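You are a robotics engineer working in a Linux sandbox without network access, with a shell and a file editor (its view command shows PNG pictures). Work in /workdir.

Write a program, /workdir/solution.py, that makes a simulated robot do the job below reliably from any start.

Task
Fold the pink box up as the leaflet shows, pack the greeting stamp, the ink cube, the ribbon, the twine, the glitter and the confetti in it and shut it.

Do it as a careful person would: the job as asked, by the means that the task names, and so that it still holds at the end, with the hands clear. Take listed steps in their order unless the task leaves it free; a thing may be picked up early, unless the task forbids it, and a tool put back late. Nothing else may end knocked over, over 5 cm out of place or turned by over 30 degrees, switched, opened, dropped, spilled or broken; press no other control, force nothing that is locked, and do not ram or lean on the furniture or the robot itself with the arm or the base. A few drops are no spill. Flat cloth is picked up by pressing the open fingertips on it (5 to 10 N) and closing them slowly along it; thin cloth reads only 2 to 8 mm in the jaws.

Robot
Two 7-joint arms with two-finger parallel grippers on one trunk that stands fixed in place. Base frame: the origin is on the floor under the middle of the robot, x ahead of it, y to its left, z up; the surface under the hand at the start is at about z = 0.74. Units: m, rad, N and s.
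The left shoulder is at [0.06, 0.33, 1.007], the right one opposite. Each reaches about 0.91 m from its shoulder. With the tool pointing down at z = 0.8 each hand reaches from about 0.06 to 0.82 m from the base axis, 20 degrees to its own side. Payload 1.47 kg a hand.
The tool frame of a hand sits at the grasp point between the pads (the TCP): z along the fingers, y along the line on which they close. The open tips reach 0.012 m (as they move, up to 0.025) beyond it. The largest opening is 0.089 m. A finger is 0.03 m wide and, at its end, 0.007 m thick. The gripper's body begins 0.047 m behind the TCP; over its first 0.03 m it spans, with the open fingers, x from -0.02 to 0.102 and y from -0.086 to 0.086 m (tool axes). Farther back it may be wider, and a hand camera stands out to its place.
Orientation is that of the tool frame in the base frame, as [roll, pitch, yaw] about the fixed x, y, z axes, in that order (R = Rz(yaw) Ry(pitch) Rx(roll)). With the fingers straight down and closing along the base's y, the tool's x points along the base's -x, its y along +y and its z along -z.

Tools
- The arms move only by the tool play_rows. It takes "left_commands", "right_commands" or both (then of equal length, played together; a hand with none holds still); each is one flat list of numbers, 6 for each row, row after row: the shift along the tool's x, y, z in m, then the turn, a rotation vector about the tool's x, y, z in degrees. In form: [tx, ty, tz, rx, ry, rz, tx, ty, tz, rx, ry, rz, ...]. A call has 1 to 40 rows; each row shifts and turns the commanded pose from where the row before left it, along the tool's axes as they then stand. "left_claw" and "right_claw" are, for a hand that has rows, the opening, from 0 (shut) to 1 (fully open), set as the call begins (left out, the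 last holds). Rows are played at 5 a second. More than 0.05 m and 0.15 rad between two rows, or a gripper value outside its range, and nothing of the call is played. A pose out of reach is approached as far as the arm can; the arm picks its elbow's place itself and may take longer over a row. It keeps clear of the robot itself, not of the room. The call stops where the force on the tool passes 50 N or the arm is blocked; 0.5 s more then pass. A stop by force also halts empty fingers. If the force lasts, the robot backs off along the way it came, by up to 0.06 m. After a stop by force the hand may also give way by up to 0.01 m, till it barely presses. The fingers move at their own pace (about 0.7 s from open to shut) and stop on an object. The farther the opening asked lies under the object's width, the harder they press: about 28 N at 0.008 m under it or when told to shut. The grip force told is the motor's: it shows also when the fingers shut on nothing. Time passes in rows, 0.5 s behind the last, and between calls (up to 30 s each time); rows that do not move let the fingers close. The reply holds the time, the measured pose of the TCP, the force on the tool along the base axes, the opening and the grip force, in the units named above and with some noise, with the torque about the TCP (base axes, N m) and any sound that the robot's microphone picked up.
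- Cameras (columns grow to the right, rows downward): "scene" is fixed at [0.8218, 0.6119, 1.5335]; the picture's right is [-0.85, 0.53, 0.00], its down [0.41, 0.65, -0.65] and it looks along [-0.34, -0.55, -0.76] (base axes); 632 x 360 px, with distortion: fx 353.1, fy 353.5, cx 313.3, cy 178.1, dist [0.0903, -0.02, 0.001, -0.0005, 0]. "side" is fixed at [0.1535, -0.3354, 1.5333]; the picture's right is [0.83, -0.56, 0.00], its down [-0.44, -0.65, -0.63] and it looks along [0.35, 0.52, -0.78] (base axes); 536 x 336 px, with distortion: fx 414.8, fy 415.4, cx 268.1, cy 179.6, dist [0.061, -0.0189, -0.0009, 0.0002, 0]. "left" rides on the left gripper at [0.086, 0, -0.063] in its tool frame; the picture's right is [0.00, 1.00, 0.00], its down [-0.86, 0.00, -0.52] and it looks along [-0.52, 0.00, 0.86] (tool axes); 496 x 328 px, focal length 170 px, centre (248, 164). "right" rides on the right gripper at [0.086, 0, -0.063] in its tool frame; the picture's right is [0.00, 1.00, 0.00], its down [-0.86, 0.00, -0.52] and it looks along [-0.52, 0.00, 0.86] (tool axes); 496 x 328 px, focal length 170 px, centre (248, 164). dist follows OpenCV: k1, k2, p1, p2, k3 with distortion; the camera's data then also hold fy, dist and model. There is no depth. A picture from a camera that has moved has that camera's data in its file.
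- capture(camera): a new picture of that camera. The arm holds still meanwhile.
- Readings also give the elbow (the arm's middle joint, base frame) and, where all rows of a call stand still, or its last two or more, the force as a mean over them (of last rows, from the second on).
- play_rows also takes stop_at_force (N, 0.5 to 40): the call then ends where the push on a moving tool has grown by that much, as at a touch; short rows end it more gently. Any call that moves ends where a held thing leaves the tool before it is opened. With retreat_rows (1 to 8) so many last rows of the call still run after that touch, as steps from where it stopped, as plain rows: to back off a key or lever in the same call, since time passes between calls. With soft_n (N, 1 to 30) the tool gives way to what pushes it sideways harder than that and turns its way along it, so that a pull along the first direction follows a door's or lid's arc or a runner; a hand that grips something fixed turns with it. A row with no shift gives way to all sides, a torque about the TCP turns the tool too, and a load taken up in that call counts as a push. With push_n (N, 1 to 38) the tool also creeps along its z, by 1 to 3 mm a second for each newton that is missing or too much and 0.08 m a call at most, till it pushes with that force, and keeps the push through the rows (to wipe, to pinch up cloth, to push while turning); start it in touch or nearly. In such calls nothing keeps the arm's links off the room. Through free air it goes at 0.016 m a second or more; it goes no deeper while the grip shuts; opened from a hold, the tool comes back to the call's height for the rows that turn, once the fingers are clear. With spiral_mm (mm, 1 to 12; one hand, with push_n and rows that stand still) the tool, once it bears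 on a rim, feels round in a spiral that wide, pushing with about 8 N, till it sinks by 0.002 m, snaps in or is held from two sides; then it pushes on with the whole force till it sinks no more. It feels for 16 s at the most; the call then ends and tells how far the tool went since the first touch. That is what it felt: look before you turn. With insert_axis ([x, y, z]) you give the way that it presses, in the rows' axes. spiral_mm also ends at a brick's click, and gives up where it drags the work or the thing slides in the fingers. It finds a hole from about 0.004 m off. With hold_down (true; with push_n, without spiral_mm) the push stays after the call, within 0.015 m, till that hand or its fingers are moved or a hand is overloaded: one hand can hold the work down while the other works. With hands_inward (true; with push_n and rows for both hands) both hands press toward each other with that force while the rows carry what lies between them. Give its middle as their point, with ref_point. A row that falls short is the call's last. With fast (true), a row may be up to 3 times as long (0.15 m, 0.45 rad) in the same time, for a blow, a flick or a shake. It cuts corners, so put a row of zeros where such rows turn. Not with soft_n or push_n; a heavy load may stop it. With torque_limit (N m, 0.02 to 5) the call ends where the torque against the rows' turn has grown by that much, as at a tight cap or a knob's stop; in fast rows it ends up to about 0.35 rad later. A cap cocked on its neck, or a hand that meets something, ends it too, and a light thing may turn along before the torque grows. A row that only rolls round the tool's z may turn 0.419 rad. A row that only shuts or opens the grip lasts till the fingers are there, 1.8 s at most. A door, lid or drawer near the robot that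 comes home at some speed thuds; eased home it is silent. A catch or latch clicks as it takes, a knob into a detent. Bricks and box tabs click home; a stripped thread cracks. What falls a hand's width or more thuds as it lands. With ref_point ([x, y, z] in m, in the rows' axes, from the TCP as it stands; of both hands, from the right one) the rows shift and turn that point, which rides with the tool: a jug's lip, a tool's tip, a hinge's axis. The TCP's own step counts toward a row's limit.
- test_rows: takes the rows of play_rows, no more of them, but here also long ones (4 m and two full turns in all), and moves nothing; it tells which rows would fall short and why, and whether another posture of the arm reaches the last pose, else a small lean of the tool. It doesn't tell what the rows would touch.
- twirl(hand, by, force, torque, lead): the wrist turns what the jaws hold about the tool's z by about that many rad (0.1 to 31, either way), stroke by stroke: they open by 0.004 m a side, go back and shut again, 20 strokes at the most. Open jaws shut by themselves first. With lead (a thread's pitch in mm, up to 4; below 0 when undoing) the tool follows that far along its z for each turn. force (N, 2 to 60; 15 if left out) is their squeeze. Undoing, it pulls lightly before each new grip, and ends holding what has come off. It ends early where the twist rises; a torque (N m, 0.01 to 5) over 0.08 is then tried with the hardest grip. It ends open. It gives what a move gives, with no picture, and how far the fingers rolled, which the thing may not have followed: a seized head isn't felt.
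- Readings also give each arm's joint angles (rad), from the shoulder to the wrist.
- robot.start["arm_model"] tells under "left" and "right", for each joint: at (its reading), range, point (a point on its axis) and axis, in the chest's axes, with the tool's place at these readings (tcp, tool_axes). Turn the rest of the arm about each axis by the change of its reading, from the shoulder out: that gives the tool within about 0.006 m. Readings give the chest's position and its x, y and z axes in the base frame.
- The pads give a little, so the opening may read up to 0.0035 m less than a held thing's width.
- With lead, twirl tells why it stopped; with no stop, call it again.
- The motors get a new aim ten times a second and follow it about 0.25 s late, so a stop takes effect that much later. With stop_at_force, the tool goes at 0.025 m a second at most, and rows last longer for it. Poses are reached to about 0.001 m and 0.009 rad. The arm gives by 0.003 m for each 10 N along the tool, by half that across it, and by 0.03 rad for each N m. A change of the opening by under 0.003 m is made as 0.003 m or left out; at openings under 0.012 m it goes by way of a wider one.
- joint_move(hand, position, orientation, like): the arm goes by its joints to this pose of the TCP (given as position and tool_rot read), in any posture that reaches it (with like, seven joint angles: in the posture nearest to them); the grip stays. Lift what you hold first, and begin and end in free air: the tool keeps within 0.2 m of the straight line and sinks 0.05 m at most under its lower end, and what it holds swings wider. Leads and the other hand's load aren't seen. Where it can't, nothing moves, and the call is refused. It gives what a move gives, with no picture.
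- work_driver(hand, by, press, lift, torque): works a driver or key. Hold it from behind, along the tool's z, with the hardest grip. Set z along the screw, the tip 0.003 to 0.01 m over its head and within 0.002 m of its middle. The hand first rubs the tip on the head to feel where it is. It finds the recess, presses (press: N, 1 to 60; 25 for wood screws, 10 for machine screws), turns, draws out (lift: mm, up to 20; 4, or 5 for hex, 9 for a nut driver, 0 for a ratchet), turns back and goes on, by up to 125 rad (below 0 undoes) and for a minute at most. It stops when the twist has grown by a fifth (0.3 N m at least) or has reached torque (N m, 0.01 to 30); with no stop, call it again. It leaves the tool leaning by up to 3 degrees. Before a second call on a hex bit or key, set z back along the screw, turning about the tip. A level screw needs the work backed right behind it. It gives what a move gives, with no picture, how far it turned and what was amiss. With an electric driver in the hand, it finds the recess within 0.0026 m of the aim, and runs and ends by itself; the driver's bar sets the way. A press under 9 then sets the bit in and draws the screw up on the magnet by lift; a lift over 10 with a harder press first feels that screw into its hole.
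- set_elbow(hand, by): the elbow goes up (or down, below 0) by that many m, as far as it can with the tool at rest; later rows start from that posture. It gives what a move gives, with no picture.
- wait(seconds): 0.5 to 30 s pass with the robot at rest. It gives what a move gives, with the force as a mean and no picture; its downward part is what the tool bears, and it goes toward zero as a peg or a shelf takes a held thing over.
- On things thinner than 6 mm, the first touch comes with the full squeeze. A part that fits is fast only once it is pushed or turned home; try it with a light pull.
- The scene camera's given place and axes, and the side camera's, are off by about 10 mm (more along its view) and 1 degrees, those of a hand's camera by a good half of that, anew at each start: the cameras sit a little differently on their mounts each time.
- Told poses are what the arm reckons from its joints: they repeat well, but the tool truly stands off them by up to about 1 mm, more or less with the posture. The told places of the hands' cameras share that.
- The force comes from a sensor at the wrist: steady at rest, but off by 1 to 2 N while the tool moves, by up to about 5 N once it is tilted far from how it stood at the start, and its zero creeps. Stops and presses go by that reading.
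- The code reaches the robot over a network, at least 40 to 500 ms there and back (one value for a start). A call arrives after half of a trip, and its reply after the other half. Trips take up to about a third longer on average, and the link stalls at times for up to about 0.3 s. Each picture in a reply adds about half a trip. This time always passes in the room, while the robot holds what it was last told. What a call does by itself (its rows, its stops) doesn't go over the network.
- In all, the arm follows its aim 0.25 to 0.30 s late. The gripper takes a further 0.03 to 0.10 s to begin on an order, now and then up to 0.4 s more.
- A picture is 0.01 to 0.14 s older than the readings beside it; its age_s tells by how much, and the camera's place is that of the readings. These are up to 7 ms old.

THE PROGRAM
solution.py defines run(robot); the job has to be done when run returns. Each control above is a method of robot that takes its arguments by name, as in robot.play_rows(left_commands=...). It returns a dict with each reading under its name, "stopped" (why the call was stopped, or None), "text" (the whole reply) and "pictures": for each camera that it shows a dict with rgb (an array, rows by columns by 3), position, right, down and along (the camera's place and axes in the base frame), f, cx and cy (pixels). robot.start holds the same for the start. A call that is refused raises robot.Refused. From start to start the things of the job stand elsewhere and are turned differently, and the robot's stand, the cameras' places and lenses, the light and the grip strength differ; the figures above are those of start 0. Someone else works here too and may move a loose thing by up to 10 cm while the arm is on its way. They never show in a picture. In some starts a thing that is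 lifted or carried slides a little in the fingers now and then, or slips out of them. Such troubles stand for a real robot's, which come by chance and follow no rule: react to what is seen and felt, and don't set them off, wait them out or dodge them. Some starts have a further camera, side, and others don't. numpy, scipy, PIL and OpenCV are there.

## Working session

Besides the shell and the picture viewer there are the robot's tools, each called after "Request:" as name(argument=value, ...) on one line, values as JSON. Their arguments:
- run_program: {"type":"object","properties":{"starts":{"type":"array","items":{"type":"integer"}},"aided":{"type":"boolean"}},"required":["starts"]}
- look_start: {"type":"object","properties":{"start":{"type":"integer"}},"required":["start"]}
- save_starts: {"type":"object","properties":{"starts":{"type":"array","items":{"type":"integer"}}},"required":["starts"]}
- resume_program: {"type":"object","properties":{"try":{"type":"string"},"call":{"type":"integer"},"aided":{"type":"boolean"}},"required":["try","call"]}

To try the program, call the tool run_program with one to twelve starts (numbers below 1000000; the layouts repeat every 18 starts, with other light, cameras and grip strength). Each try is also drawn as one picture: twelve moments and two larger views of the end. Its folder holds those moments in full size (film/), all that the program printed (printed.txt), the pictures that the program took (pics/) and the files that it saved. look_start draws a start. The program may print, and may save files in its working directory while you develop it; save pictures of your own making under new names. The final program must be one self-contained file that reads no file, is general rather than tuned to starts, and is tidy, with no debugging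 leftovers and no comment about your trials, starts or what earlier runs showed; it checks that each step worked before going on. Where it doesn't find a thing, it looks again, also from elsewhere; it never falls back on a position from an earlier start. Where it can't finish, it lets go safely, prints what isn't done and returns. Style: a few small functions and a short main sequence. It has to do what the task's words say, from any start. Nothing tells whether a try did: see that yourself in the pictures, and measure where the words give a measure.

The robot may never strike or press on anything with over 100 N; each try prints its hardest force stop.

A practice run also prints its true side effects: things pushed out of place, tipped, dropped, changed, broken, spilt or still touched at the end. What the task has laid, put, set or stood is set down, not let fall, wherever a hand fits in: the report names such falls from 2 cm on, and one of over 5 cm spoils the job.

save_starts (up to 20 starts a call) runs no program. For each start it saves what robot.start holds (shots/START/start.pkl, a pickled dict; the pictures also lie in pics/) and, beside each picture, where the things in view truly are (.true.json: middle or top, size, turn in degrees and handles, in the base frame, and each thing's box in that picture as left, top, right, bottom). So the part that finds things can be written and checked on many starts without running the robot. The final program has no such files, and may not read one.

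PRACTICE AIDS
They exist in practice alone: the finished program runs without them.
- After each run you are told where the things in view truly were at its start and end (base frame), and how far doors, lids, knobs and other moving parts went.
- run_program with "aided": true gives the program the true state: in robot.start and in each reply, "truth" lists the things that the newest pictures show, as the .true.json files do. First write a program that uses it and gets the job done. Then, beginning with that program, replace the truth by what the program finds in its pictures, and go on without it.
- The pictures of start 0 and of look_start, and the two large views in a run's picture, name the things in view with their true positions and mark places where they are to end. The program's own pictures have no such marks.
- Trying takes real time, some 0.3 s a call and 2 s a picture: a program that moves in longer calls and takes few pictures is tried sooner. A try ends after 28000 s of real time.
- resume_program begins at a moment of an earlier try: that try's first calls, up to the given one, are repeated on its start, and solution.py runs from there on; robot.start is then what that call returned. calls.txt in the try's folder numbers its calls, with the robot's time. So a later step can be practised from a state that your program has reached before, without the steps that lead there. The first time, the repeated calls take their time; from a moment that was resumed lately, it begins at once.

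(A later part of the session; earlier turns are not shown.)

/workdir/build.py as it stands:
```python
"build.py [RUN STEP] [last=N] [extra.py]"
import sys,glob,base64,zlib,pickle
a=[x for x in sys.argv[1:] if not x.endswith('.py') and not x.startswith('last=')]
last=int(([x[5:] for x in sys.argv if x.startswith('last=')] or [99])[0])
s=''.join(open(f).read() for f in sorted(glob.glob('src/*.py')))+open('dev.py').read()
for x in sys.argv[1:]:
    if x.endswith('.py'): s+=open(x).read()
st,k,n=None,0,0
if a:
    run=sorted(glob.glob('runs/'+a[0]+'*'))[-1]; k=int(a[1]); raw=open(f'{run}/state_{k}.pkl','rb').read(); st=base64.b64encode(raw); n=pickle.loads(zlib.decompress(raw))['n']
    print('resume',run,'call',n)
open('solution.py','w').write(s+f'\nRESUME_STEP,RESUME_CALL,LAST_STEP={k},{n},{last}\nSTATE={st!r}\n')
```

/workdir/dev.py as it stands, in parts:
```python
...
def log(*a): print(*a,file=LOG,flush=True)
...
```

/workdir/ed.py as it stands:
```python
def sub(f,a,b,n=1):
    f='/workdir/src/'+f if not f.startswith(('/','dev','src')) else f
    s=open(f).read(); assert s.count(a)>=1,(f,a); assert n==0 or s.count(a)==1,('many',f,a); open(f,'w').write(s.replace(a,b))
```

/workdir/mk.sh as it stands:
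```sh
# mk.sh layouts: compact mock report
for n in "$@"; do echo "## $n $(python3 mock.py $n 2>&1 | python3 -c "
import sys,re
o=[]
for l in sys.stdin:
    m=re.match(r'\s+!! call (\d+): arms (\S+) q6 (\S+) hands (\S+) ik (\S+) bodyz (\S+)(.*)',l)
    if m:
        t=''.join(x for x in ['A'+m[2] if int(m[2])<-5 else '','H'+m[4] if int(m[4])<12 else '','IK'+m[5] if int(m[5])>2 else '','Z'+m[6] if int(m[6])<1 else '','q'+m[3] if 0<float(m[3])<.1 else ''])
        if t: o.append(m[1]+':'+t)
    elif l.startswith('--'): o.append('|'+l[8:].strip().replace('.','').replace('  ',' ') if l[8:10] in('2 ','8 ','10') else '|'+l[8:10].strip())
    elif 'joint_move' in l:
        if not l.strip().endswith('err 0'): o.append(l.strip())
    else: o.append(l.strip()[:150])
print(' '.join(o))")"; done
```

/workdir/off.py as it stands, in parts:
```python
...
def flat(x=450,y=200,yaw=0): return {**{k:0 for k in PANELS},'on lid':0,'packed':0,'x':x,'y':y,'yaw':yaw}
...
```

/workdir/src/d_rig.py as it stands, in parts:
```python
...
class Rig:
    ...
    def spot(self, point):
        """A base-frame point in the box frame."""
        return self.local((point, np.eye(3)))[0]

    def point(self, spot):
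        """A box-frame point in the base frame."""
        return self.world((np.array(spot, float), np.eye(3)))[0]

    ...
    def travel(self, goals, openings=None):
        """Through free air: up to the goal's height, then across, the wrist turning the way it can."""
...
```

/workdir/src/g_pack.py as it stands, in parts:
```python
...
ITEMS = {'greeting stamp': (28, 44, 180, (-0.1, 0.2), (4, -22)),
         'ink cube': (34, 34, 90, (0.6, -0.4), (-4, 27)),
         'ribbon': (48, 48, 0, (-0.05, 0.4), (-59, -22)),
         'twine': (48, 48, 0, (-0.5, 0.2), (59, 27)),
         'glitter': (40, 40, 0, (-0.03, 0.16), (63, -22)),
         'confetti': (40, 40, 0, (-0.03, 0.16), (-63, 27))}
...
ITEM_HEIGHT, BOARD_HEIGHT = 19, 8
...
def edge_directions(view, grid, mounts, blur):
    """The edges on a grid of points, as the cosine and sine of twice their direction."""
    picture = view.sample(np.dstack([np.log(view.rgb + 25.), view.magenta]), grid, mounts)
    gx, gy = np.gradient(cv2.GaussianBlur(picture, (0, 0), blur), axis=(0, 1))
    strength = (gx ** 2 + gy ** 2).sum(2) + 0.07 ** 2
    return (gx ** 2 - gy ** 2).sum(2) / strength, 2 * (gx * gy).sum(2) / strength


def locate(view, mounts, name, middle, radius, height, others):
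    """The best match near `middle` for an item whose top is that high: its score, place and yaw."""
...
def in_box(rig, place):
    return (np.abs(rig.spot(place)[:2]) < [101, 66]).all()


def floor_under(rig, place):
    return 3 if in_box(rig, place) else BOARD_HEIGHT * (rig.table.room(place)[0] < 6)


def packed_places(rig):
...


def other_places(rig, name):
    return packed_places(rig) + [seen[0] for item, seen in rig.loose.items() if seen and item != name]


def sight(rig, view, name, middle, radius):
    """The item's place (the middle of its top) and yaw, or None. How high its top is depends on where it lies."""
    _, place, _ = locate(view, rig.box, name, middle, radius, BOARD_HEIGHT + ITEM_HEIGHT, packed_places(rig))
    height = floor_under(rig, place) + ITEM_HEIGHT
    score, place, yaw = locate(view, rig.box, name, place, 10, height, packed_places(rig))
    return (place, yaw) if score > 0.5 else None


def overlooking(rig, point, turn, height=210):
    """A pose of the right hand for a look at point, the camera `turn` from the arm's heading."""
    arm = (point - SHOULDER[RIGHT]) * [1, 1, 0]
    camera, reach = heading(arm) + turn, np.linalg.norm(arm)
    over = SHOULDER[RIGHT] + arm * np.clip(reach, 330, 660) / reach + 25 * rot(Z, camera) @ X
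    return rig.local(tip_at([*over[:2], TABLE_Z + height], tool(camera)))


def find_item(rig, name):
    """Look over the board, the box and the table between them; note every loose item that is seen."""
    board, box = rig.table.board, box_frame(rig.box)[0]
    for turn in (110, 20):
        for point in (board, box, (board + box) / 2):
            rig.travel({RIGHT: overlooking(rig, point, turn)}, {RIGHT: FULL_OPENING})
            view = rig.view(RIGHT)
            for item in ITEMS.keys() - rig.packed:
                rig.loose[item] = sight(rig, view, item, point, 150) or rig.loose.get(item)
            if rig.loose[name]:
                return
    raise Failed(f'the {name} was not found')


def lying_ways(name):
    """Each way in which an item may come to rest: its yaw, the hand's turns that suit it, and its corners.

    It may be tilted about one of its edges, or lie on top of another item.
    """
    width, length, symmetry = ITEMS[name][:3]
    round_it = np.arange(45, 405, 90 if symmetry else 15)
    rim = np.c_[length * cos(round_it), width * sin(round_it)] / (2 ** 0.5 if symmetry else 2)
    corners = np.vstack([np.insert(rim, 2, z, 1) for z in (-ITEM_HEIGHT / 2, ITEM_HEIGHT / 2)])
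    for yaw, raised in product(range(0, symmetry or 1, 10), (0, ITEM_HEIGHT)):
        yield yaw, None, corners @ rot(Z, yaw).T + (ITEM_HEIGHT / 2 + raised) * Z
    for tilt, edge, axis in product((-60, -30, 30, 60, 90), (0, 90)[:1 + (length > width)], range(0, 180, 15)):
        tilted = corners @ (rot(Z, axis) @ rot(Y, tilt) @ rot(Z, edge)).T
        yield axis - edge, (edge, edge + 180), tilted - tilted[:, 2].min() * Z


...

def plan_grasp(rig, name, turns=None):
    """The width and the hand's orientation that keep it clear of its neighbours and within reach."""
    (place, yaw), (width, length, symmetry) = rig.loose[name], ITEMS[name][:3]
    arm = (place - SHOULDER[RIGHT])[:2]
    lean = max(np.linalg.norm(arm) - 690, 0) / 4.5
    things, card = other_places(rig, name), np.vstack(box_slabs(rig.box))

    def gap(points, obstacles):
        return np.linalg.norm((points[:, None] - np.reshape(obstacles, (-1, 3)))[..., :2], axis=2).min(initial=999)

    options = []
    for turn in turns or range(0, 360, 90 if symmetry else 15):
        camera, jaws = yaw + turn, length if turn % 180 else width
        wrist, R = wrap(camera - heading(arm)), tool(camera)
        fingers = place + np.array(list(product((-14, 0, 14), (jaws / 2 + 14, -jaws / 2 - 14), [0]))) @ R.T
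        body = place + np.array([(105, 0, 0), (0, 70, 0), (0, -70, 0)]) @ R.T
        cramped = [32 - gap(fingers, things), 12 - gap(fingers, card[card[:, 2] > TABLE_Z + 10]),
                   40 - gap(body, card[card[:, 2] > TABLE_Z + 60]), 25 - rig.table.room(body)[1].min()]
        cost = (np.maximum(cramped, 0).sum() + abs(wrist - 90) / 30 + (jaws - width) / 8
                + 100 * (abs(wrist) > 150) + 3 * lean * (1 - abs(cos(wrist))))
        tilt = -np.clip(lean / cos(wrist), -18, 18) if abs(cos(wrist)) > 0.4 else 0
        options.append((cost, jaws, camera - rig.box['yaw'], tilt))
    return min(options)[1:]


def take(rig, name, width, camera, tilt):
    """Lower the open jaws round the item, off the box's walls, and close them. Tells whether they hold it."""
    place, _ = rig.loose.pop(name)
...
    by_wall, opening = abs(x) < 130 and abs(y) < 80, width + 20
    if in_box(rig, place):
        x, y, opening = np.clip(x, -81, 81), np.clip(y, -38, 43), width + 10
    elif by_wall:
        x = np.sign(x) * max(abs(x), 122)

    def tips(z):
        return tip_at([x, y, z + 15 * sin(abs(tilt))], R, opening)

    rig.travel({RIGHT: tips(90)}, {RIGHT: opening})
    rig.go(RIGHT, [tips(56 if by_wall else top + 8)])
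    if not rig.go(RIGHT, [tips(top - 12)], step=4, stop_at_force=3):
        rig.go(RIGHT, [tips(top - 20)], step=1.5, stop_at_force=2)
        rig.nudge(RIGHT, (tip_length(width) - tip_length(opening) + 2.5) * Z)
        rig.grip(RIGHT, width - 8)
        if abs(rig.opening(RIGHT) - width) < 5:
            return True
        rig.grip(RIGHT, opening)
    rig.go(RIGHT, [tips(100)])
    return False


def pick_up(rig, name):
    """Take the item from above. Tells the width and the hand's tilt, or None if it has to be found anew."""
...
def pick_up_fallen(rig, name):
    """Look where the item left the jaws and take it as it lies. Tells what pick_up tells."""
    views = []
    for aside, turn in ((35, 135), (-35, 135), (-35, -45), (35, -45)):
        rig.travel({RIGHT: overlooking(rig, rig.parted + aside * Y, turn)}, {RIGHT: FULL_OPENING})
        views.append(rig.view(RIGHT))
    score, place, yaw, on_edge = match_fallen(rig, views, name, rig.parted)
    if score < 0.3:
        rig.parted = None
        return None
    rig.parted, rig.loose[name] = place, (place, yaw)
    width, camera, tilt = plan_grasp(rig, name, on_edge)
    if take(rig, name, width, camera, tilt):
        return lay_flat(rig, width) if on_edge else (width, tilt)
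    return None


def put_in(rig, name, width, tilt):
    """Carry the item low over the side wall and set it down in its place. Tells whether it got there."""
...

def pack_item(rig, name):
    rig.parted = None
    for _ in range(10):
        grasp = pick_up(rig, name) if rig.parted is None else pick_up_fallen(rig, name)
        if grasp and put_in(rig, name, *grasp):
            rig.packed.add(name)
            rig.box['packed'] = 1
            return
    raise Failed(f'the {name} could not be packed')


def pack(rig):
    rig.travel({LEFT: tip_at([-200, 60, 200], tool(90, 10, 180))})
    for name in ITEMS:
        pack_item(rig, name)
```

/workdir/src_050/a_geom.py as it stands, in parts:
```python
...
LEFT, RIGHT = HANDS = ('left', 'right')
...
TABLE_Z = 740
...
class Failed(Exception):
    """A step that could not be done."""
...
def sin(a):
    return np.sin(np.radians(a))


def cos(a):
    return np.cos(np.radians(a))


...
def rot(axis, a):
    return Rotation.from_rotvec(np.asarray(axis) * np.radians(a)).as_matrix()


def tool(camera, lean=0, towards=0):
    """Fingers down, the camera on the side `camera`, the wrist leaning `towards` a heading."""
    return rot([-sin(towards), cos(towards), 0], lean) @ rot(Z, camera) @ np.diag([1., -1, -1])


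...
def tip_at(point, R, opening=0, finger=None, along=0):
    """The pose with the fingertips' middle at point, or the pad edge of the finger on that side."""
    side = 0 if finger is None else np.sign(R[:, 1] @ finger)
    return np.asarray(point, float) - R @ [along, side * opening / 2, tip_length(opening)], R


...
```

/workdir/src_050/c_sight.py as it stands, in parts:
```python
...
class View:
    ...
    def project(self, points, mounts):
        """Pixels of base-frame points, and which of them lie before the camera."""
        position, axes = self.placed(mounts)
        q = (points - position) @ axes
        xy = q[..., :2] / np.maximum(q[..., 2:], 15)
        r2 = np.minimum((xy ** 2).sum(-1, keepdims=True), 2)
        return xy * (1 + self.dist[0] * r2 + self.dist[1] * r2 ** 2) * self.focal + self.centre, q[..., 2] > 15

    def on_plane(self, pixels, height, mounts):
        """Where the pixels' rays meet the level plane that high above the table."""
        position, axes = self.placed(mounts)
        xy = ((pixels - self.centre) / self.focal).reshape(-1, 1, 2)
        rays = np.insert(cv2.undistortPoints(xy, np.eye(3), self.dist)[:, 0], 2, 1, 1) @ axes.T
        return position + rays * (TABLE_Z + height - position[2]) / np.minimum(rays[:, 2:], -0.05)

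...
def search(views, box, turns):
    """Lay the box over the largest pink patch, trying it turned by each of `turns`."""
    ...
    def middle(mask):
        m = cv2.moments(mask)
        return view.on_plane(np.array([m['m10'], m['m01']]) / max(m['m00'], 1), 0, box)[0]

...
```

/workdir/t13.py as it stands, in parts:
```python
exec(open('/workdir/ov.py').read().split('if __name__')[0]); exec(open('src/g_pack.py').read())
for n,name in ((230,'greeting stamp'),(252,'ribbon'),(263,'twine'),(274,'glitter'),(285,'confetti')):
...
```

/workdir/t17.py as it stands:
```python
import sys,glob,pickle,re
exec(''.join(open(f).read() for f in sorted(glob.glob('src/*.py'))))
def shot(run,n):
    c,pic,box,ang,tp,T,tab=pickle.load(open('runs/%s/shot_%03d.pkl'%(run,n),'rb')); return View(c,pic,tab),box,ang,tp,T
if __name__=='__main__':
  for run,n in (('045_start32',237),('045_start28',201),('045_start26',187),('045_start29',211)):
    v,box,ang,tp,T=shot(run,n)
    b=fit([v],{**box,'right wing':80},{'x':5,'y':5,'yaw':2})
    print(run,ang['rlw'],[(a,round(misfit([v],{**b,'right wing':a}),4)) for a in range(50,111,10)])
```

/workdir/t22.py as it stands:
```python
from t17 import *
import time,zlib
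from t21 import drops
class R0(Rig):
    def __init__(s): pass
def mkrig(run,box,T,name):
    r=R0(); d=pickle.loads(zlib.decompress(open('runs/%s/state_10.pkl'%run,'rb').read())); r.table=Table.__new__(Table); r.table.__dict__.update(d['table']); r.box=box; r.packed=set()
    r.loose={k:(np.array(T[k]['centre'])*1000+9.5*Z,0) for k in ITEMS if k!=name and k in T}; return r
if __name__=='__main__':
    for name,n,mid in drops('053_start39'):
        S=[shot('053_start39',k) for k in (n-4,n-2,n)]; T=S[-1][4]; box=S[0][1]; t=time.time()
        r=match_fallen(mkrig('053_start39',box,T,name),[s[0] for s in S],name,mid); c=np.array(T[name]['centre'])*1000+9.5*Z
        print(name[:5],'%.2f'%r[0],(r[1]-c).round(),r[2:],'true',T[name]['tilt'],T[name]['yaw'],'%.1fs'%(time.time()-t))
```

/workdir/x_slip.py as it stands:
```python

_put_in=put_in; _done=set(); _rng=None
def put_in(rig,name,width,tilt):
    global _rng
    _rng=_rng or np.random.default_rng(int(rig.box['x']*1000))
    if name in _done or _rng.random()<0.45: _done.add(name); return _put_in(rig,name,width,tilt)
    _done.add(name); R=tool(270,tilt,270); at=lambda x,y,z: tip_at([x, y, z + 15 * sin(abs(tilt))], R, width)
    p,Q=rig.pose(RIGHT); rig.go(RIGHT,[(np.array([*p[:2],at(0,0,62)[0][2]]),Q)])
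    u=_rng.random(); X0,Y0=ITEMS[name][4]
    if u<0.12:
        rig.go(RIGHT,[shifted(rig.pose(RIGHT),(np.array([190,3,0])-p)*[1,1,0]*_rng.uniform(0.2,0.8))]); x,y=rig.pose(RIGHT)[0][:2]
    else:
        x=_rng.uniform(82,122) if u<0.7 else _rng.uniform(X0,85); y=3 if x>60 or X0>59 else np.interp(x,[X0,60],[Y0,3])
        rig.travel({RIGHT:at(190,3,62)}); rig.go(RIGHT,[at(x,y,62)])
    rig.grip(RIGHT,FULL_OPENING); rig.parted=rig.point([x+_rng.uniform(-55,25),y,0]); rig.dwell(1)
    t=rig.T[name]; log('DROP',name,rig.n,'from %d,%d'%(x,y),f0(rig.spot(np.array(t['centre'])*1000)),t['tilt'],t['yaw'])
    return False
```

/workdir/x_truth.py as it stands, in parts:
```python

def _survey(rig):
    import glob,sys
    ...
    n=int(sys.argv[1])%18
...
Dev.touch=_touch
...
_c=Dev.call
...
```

```bash
cd /workdir; python3 - <<'E'
from ed import sub
f='g_pack.py'
s=open('src/g_pack.py').read()
a=s.index('def lying_ways'); b=s.index('def plan_grasp')
s=s[:a]+'''def item_corners(name):
    """Points round the item's two faces, as it lies flat."""
    width, length, symmetry = ITEMS[name][:3]
    angles = np.arange(45, 405, 90 if symmetry else 15)
    rim = np.c_[length * cos(angles), width * sin(angles)] / (2 ** 0.5 if symmetry else 2)
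    return np.vstack([np.insert(rim, 2, z, 1) for z in (0, ITEM_HEIGHT)])


def resting_poses(name):
    """How a fallen item may rest: its yaw, its corners and, if it is on edge, the hand's turns that suit it."""
    width, length, symmetry = ITEMS[name][:3]
    for yaw in range(0, symmetry or 1, 6):
        yield yaw, item_corners(name) @ rot(Z, yaw).T, None
    for tilt, edge, axis in product((-60, -30, 30, 60, 90), (0, 90)[:1 + (length > width)], range(0, 180, 12)):
        corners = item_corners(name) @ (rot(Z, axis) @ rot(Y, tilt) @ rot(Z, edge)).T
        yield axis - edge, corners - [*corners[:, :2].mean(0), corners[:, 2].min()], (edge, edge + 180)


def outline_match(view, mounts, edges, points, middle):
    """How well the outline of the points fits the edges, for each shift on their 2 mm grid."""
    seen = view.on_plane(view.project(points, mounts)[0], 20, mounts)[:, :2] - middle
    hull = cv2.convexHull((seen[:, ::-1] * 2 + 90).astype(np.int32))
    mask = cv2.fillConvexPoly(np.zeros((180, 180), np.float32), hull, 1).reshape(45, 4, 45, 4).mean((1, 3))
    gx, gy = np.gradient(cv2.GaussianBlur(mask, (0, 0), 0.7))
    kernel = np.dstack([gx ** 2 - gy ** 2, 2 * gx * gy]) / (gx ** 2 + gy ** 2).sum()
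    return cv2.matchTemplate(np.dstack(edges), kernel, cv2.TM_CCORR)


def match_fallen(rig, views, name, middle):
    """The best match near `middle` for an item that may rest in any way: its score, place, yaw and turns."""
    matches, poses = [], list(resting_poses(name))
    for tile in middle[:2] + list(product((-70, 0, 70), repeat=2)):
        grid = np.insert(np.indices((81, 81)).transpose(1, 2, 0) * 2. - 80 + tile, 2, TABLE_Z + 20, 2)
        edges, places = [edge_directions(view, grid, rig.box, 0.6) for view in views], grid[22:-22, 22:-22]
        taken = sum(np.linalg.norm((places - thing)[..., :2], axis=2) < 26 for thing in other_places(rig, name))
        for yaw, corners, turns in poses:
            fits = np.mean([outline_match(view, rig.box, e, corners + [*tile, TABLE_Z + 3], tile)
                            for view, e in zip(views, edges)], 0) - taken - 0.04 * bool(turns)
            place = places[np.unravel_index(fits.argmax(), fits.shape)].copy()
            place[2] = TABLE_Z + floor_under(rig, place) + corners[:, 2].mean() + ITEM_HEIGHT / 2
            matches.append((fits.max(), place, yaw, turns))
    return max(matches, key=lambda match: match[0])


'''+s[b:]
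open('src/g_pack.py','w').write(s)
E
cat > t23.py <<'E'
from t22 import *
from multiprocessing import Pool
import t17
def cases(pat):
    for d in sorted(glob.glob('runs/'+pat+'*')):
        last=None
        for l in open(d+'/log.txt'):
            m=re.match(r"  FALLEN (\d+) (.{4}) (\S+) .*'true', '(\S+)'",l)
            if m and (m[2],m[4])!=last:
                last=(m[2],m[4]); name=[k for k in ITEMS if k.startswith(m[2])][0]
                if name=='confetti' and m[4].startswith('64,-'): name='glitter'
                yield d[5:],int(m[1]),name,np.array(eval(m[3]),float)
def one(c):
    run,n,name,mid=c; cv2.setNumThreads(1)
    S=[shot(run,k) for k in (n-6,n-4,n-2,n)]; T=S[-1][4]; box=S[0][1]; t=time.time(); rig=mkrig(run,box,T,name)
    r=match_fallen(rig,[s[0] for s in S],name,mid); c=np.array(T[name]['centre'])*1000+9.5*Z
    rig.loose['x']=(c,0); r2=match_fallen(rig,[s[0] for s in S],name,mid)
    bad=np.linalg.norm(r[1]-c)>5
    return '%s %d %s %.2f (false %.2f) %s %s true %s %s %s %s'%(run[-2:],n,name[:4],r[0],r2[0],(r[1]-c).round().astype(int),r[2:],rig.spot(c).round().astype(int),T[name]['tilt'],T[name]['yaw'],'BAD'*int(bad))
if __name__=='__main__':
    for o in Pool(4).imap(one,list(cases(sys.argv[1]))): print(o)
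E
nproc; time OMP_NUM_THREADS=1 python3 t23.py 054
```

```text
2
54 298 ribb 0.67 (false 0.28) [  0   2 -10] (0, None) true [-33 -17  32] 25 -19.0 BAD
54 310 ribb 0.67 (false 0.27) [0 2 1] (84, (0, 180)) true [-33 -19  32] 25 -19.0 
54 341 ribb 0.63 (false 0.27) [-1  1  0] (0, None) true [141 -25  18] 0 -20.0 
54 378 twin 0.81 (false 0.29) [1 1 0] (0, None) true [43  3 22] 180 13.0 
54 435 glit 0.49 (false 0.33) [0 0 0] (96, (0, 180)) true [94  1 32] 88 6.0 
55 317 twin 0.81 (false 0.25) [0 1 0] (0, None) true [41  2 22] 180 98.0 
56 282 gree 0.40 (false 0.40) [ 66 121   8] (-90, (90, 270)) true [194 -12  18] 0 -155.0 BAD
57 274 gree 0.72 (false 0.45) [ 1 -1  0] (0, None) true [60  2 22] 0 -178.0 
57 327 ribb 0.68 (false 0.30) [1 0 0] (0, None) true [148   0  18] 180 -170.0 
57 363 twin 0.70 (false 0.22) [ 0 -2  0] (0, None) true [217   1  26] 0 119.0 
57 382 twin 0.64 (false 0.28) [ 1 -1  0] (0, None) true [131 -26  18] 0 33.0 
58 251 gree 0.39 (false 0.29) [1 0 0] (66, (90, 270)) true [168 -17  24] 90 -113.0 
58 270 gree 0.67 (false 0.28) [-1 -1  0] (6, None) true [157   9  18] 180 -173.0 
58 306 ink  0.77 (false 0.25) [-1  0  0] (0, None) true [279  38  18] 0 -1.0 
58 343 ribb 0.50 (false 0.29) [1 1 0] (96, (0, 180)) true [119   3  34] 90 4.0 
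58 362 ribb 0.64 (false 0.22) [0 1 0] (0, None) true [167  15  18] 180 -55.0 
58 399 twin 0.63 (false 0.28) [0 0 0] (0, None) true [147   2  18] 180 -86.0 
58 436 glit 0.73 (false 0.24) [-1  1  0] (0, None) true [ 52 -15  22] 180 -43.0 
59 310 ribb 0.74 (false 0.32) [-2 -1  0] (0, None) true [42 -2 22] 180 -29.0 
59 383 glit 0.45 (false 0.30) [-2 -1  0] (96, (0, 180)) true [116   1  29] 88 7.0 
60 262 gree 0.50 (false 0.29) [0 0 0] (120, None) true [236  19  18] 0 -59.0 
62 264 gree 0.57 (false 0.33) [-1 -1  0] (6, None) true [67  2 22] 180 -175.0 
65 262 gree 0.60 (false 0.38) [-1  0  0] (96, None) true [57  4 22] 180 94.0 
65 315 ribb 0.52 (false 0.26) [-1  1  0] (96, (0, 180)) true [123   2  33] 90 -176.0 
65 334 ribb 0.61 (false 0.29) [-2  1  0] (0, None) true [165 -23  18] 180 108.0 
66 273 gree 0.38 (false 0.27) [ 2 -1  3] (108, (0, 180)) true [226  80  38] 44 110.0 
66 292 gree 0.51 (false 0.39) [-1 -1  0] (90, None) true [145 -26  18] 0 89.0 
68 292 ink  0.59 (false 0.37) [0 2 0] (6, None) true [84  5 22] 0 97.0 
71 275 gree 0.73 (false 0.33) [0 1 0] (6, None) true [37 -6 22] 0 -176.0 
71 322 ink  0.75 (false 0.30) [0 1 0] (0, None) true [131   5  18] 0 -177.0 
71 376 twin 0.56 (false 0.19) [0 0 0] (0, None) true [221  23  18] 0 113.0 
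71 413 glit 0.75 (false 0.30) [0 1 0] (0, None) true [ 51 -15  22] 180 -141.0 
real	4m48.231s
user	9m12.478s
sys	0m9.788s
```

```bash
cd /workdir; python3 - <<'E'
from ed import sub
f='g_pack.py'
sub(f,"product((-70, 0, 70), repeat=2)","product((-105, -35, 35, 105), repeat=2)")
sub(f,'''        for yaw, corners, turns in poses:
            fits = np.mean([outline_match(view, rig.box, e, corners + [*tile, TABLE_Z + 3], tile)
                            for view, e in zip(views, edges)], 0) - taken - 0.04 * bool(turns)
''','''        foot = [*tile, TABLE_Z + floor_under(rig, grid[40, 40])]
        for yaw, corners, turns in poses:
            fits = np.mean([outline_match(view, rig.box, e, corners + foot, tile) for view, e in zip(views, edges)], 0)
            fits = fits - taken - 0.02 * bool(turns)
''')
sub(f,'''        x, y, opening = np.clip(x, -81, 81), np.clip(y, -38, 43), width + 10
''','''        opening = width + 10
        span = np.abs(R[:2, :2]) @ [15, opening / 2 + 7]
        x, y = np.clip([x, y], span - [93, 54], [93, 59] - span)
''')
sub(f,"[tips(top - 12)], step=4","[tips(top - 8)], step=4")
sub(f,'''    if score < 0.3:
        rig.parted = None
        return None
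''','''    if score < 0.35:
        rig.parted = rig.parted if in_box(rig, rig.parted) else None
        return None
''')
s=open('src/g_pack.py').read()
a=s.index('def pack_item'); 
s=s[:a]+'''def pack_item(rig, name):
    rig.parted = None
    for _ in range(7):
        grasp = pick_up(rig, name) if rig.parted is None else pick_up_fallen(rig, name)
        if grasp and put_in(rig, name, *grasp):
            return
    if rig.parted is None or not in_box(rig, rig.parted):
        raise Failed(f'the {name} could not be packed')
    print(f'The {name} slipped into the box and is left as it lies.')


def pack(rig):
    rig.travel({LEFT: tip_at([-200, 60, 200], tool(90, 10, 180))})
    for name in ITEMS:
        pack_item(rig, name)
        rig.packed.add(name)
        rig.box['packed'] = 1


'''
open('src/g_pack.py','w').write(s)
E
cat src/g_pack.py | sed -n '/^def take/,$p'
```

```text
def take(rig, name, width, camera, tilt):
    """Lower the open jaws round the item, off the box's walls, and close them. Tells whether they hold it."""
    place, _ = rig.loose.pop(name)
    (x, y, top), R = rig.spot(place), tool(camera, tilt, camera)
    by_wall, opening = abs(x) < 130 and abs(y) < 80, width + 20
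    if in_box(rig, place):
        opening = width + 10
        span = np.abs(R[:2, :2]) @ [15, opening / 2 + 7]
        x, y = np.clip([x, y], span - [93, 54], [93, 59] - span)
    elif by_wall:
        x = np.sign(x) * max(abs(x), 122)

    def tips(z):
        return tip_at([x, y, z + 15 * sin(abs(tilt))], R, opening)

    rig.travel({RIGHT: tips(90)}, {RIGHT: opening})
    rig.go(RIGHT, [tips(56 if by_wall else top + 8)])
    if not rig.go(RIGHT, [tips(top - 8)], step=4, stop_at_force=3):
        rig.go(RIGHT, [tips(top - 20)], step=1.5, stop_at_force=2)
        rig.nudge(RIGHT, (tip_length(width) - tip_length(opening) + 2.5) * Z)
        rig.grip(RIGHT, width - 8)
        if abs(rig.opening(RIGHT) - width) < 5:
            return True
        rig.grip(RIGHT, opening)
    rig.go(RIGHT, [tips(100)])
    return False


def pick_up(rig, name):
    """Take the item from above. Tells the width and the hand's tilt, or None if it has to be found anew."""
    if not rig.loose.get(name):
        find_item(rig, name)
    for _ in range(3):
        width, camera, tilt = plan_grasp(rig, name)
        place, yaw = rig.loose[name]
        above = tip_at([*rig.spot(place)[:2], 100], tool(camera, tilt, camera), width)
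        rig.travel({RIGHT: above}, {RIGHT: width + 40})
        seen = rig.loose[name] = sight(rig, rig.view(RIGHT), name, place, 80)
        if not seen:
            return None
        if np.linalg.norm(seen[0] - place) < 15 and abs(wrap(4 * (seen[1] - yaw))) < 30:
            break
    return (width, tilt) if take(rig, name, width, camera, tilt) else None


def lay_flat(rig, width):
    """Beside the box, lean an item that is held on edge so far over that it settles on its face."""
    y = max((-25, 10, 45), key=lambda y: rig.table.room(rig.point([160, y, 0]))[0])
    way = [tip_at([140, y, z], tool(180, -35, 180), width) for z in (95, 45, 0)]
    rig.parted = rig.point([160, y, 0])
    rig.travel({RIGHT: way[0]})
    rig.go(RIGHT, way[:2])
    rig.touch(RIGHT, way[2])
    rig.grip(RIGHT, width + 20)
    rig.go(RIGHT, [backed(rig.pose(RIGHT), 50), way[0]])


def pick_up_fallen(rig, name):
    """Look where the item left the jaws and take it as it lies. Tells what pick_up tells."""
    views = []
    for aside, turn in ((35, 135), (-35, 135), (-35, -45), (35, -45)):
        rig.travel({RIGHT: overlooking(rig, rig.parted + aside * Y, turn)}, {RIGHT: FULL_OPENING})
        views.append(rig.view(RIGHT))
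    score, place, yaw, on_edge = match_fallen(rig, views, name, rig.parted)
    if score < 0.35:
        rig.parted = rig.parted if in_box(rig, rig.parted) else None
        return None
    rig.parted, rig.loose[name] = place, (place, yaw)
    width, camera, tilt = plan_grasp(rig, name, on_edge)
    if take(rig, name, width, camera, tilt):
        return lay_flat(rig, width) if on_edge else (width, tilt)
    return None


def put_in(rig, name, width, tilt):
    """Carry the item low over the side wall and set it down in its place. Tells whether it got there."""
    R, (x, y) = tool(270, tilt, 270), ITEMS[name][4]

    def at(x, y, z):
        return tip_at([x, y, z + 15 * sin(abs(tilt))], R, width)

    def held():
        return rig.opening(RIGHT) > width - 5

    p, Q = rig.pose(RIGHT)
    rig.parted = rig.point([x, y, 0])
    rig.go(RIGHT, [(np.array([*p[:2], at(0, 0, 62)[0][2]]), Q)])
    if p[0] > 100 and held():
        rig.travel({RIGHT: at(190, 3, 62)})
        if held():
            rig.go(RIGHT, [at(max(x, 60), 3, 62), at(x, y, 62)])
    if held():
        rig.approach({RIGHT: at(x, y, 62)})
        rig.go(RIGHT, [at(x, y, 62)])
    for aside in np.sign(y) * np.array([0, 6, -6, 12, -12]):  # it may have slid in the jaws
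        if not held():
            return False
        if not rig.go(RIGHT, [at(x, y + aside, 55), at(x, y + aside, 16)], step=4, stop_at_force=3):
            rig.touch(RIGHT, at(x, y + aside, -3))
            arrived = held()
            rig.grip(RIGHT, width + 7)
            rig.go(RIGHT, [at(x, y + aside, 90), at(190, 0, 100)])
            return arrived
        rig.go(RIGHT, [at(x, y + aside, 62)])
    raise Failed(f'there is no room for the {name}')


def pack_item(rig, name):
    rig.parted = None
    for _ in range(7):
        grasp = pick_up(rig, name) if rig.parted is None else pick_up_fallen(rig, name)
        if grasp and put_in(rig, name, *grasp):
            return
    if rig.parted is None or not in_box(rig, rig.parted):
        raise Failed(f'the {name} could not be packed')
    print(f'The {name} slipped into the box and is left as it lies.')


def pack(rig):
    rig.travel({LEFT: tip_at([-200, 60, 200], tool(90, 10, 180))})
    for name in ITEMS:
        pack_item(rig, name)
        rig.packed.add(name)
        rig.box['packed'] = 1
```

```bash
cd /workdir; python3 - <<'E'
from ed import sub
f='g_pack.py'
sub(f,'''def packed_places(rig):
    return [rig.point([*ITEMS[name][4], 3 + ITEM_HEIGHT]) for name in rig.packed]


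def other_places(rig, name):
    return packed_places(rig) + [seen[0] for item, seen in rig.loose.items() if seen and item != name]
''','''def other_places(rig, name):
    """Where the other items are, as far as that is known."""
    return ([rig.point([*ITEMS[item][4], 0]) for item in rig.packed]
            + [seen[0] for item, seen in rig.loose.items() if seen and item != name])
''')
s=open('src/g_pack.py').read()
a=s.index('def sight'); b=s.index('def overlooking')
s=s[:a]+'''def sight(rig, view, name, middle, radius):
    """The item's place (the middle of its top) and yaw, or None. How high its top is depends on where it lies."""
    others = other_places(rig, name)
    _, place, _ = locate(view, rig.box, name, middle, radius, BOARD_HEIGHT + ITEM_HEIGHT, others)
    score, place, yaw = locate(view, rig.box, name, place, 10, floor_under(rig, place) + ITEM_HEIGHT, others)
    return (place, yaw) if score > 0.5 else None


'''+s[b:]
open('src/g_pack.py','w').write(s)
sub(f,'''            for item in ITEMS.keys() - rig.packed:
                rig.loose[item] = sight(rig, view, item, point, 150) or rig.loose.get(item)
''','''            rig.loose = {}
            for item in ITEMS:
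                if item not in rig.packed:
                    rig.loose[item] = sight(rig, view, item, point, 150)
''')
E
sed -n '/^def find_item/,/^def item_corners/p' src/g_pack.py; sed -i 's/_rng.random()<0.45/_rng.random()<0.55/' x_slip.py;  python3 build.py x_truth.py; bash mk.sh 1; python3 build.py x_slip.py
```

```text
def find_item(rig, name):
    """Look over the board, the box and the table between them; note every loose item that is seen."""
    board, box = rig.table.board, box_frame(rig.box)[0]
    for turn in (110, 20):
        for point in (board, box, (board + box) / 2):
            rig.travel({RIGHT: overlooking(rig, point, turn)}, {RIGHT: FULL_OPENING})
            view = rig.view(RIGHT)
            rig.loose = {}
            for item in ITEMS:
                if item not in rig.packed:
                    rig.loose[item] = sight(rig, view, item, point, 150)
            if rig.loose[name]:
                return
    raise Failed(f'the {name} was not found')


def item_corners(name):
## 1 |2 [445 185 -86] |5 89:A-45 90:A-45 91:A-58 92:A-58 93:A-40 94:A-22 96:A-19 97:A-15 |6 |8 [395 185 -86] 186:H6 187:H-2 |10 [405 180 -86] |11 DONE sim time 611 calls 306 wall 461
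```

```bash
cd /workdir; python3 - <<'E'
from ed import sub
f='g_pack.py'
sub(f,'''            rig.loose = {}
            for item in ITEMS:
                if item not in rig.packed:
                    rig.loose[item] = sight(rig, view, item, point, 150)
''','''            rig.loose = {}
            scores = {item: locate(view, rig.box, item, point, 150, BOARD_HEIGHT + ITEM_HEIGHT, [])[0]
                      for item in ITEMS if item not in rig.packed}
            for item in sorted(scores, key=scores.get, reverse=True):  # the surest first: some look alike
                rig.loose[item] = sight(rig, view, item, point, 150)
''')
E
cat > t24.py <<'E'
from t22 import *
class R1(R0):
    def travel(s,*a): pass
    def view(s,h):
        if s.v is None: raise Failed('x')
        v,s.v=s.v,None; return v
for d in sorted(glob.glob('runs/05[04]_*')):
    L=open(d+'/log.txt').read(); n=int(re.search(r'== 10 .*call (\d+)',L)[1])+3
    v,box,ang,tp,T=shot(d[5:],n); r=mkrig(d[5:],box,T,''); r.__class__=R1; r.v=v; t=time.time()
    try: find_item(r,'greeting stamp')
    except Failed: pass
    o=[]
    for k in ITEMS:
        s=r.loose.get(k)
        if not s: o.append(k[:3]+':none'); continue
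        e={j:np.linalg.norm((s[0]-np.array(T[j]['centre'])*1000)[:2]) for j in ITEMS if j in T}; j=min(e,key=e.get)
        if j!=k or e[j]>4: o.append('%s>%s %.0f'%(k[:3],j[:3],e[j]))
    print(d[5:],o,'%.1fs'%(time.time()-t))
E
python3 t24.py
```

```text
050_start37 ['gli>con 1', 'con>gli 2'] 5.6s
050_start38 ['gli>con 2', 'con>gli 1'] 5.1s
050_start39 [] 5.1s
050_start41 ['gli>con 3', 'con>gli 3'] 5.5s
050_start42 ['gli>con 1', 'con>gli 1'] 5.5s
050_start43 ['gli>con 2', 'con>gli 1'] 5.6s
050_start45 [] 5.3s
050_start46 ['gli>con 1', 'con>gli 1'] 5.7s
050_start49 [] 5.6s
050_start51 ['gli>con 1', 'con>gli 2'] 5.6s
050_start52 ['twi>twi 4', 'gli>con 3', 'con>gli 2'] 5.7s
050_start53 ['gli>con 2', 'con>gli 4'] 5.8s
054_start54 ['gli>con 3', 'con>gli 3'] 6.0s
054_start55 ['gli>con 1', 'con>gli 2'] 5.8s
054_start56 ['gli>con 2', 'con>gli 1'] 5.6s
054_start57 [] 5.6s
054_start58 [] 5.8s
054_start59 ['gli>con 2', 'con>gli 1'] 5.7s
054_start60 ['gli>con 1', 'con>gli 1'] 6.2s
054_start62 [] 5.9s
054_start65 ['gli>con 2', 'con>gli 2'] 6.0s
054_start66 ['gli>con 1', 'con>gli 1'] 5.9s
054_start68 ['gli>con 2', 'con>gli 2'] 5.7s
054_start71 ['gli>con 1', 'con>gli 1'] 5.9s
```

```bash
cd /workdir; python3 build.py x_slip.py
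```

```text
(no output)
```

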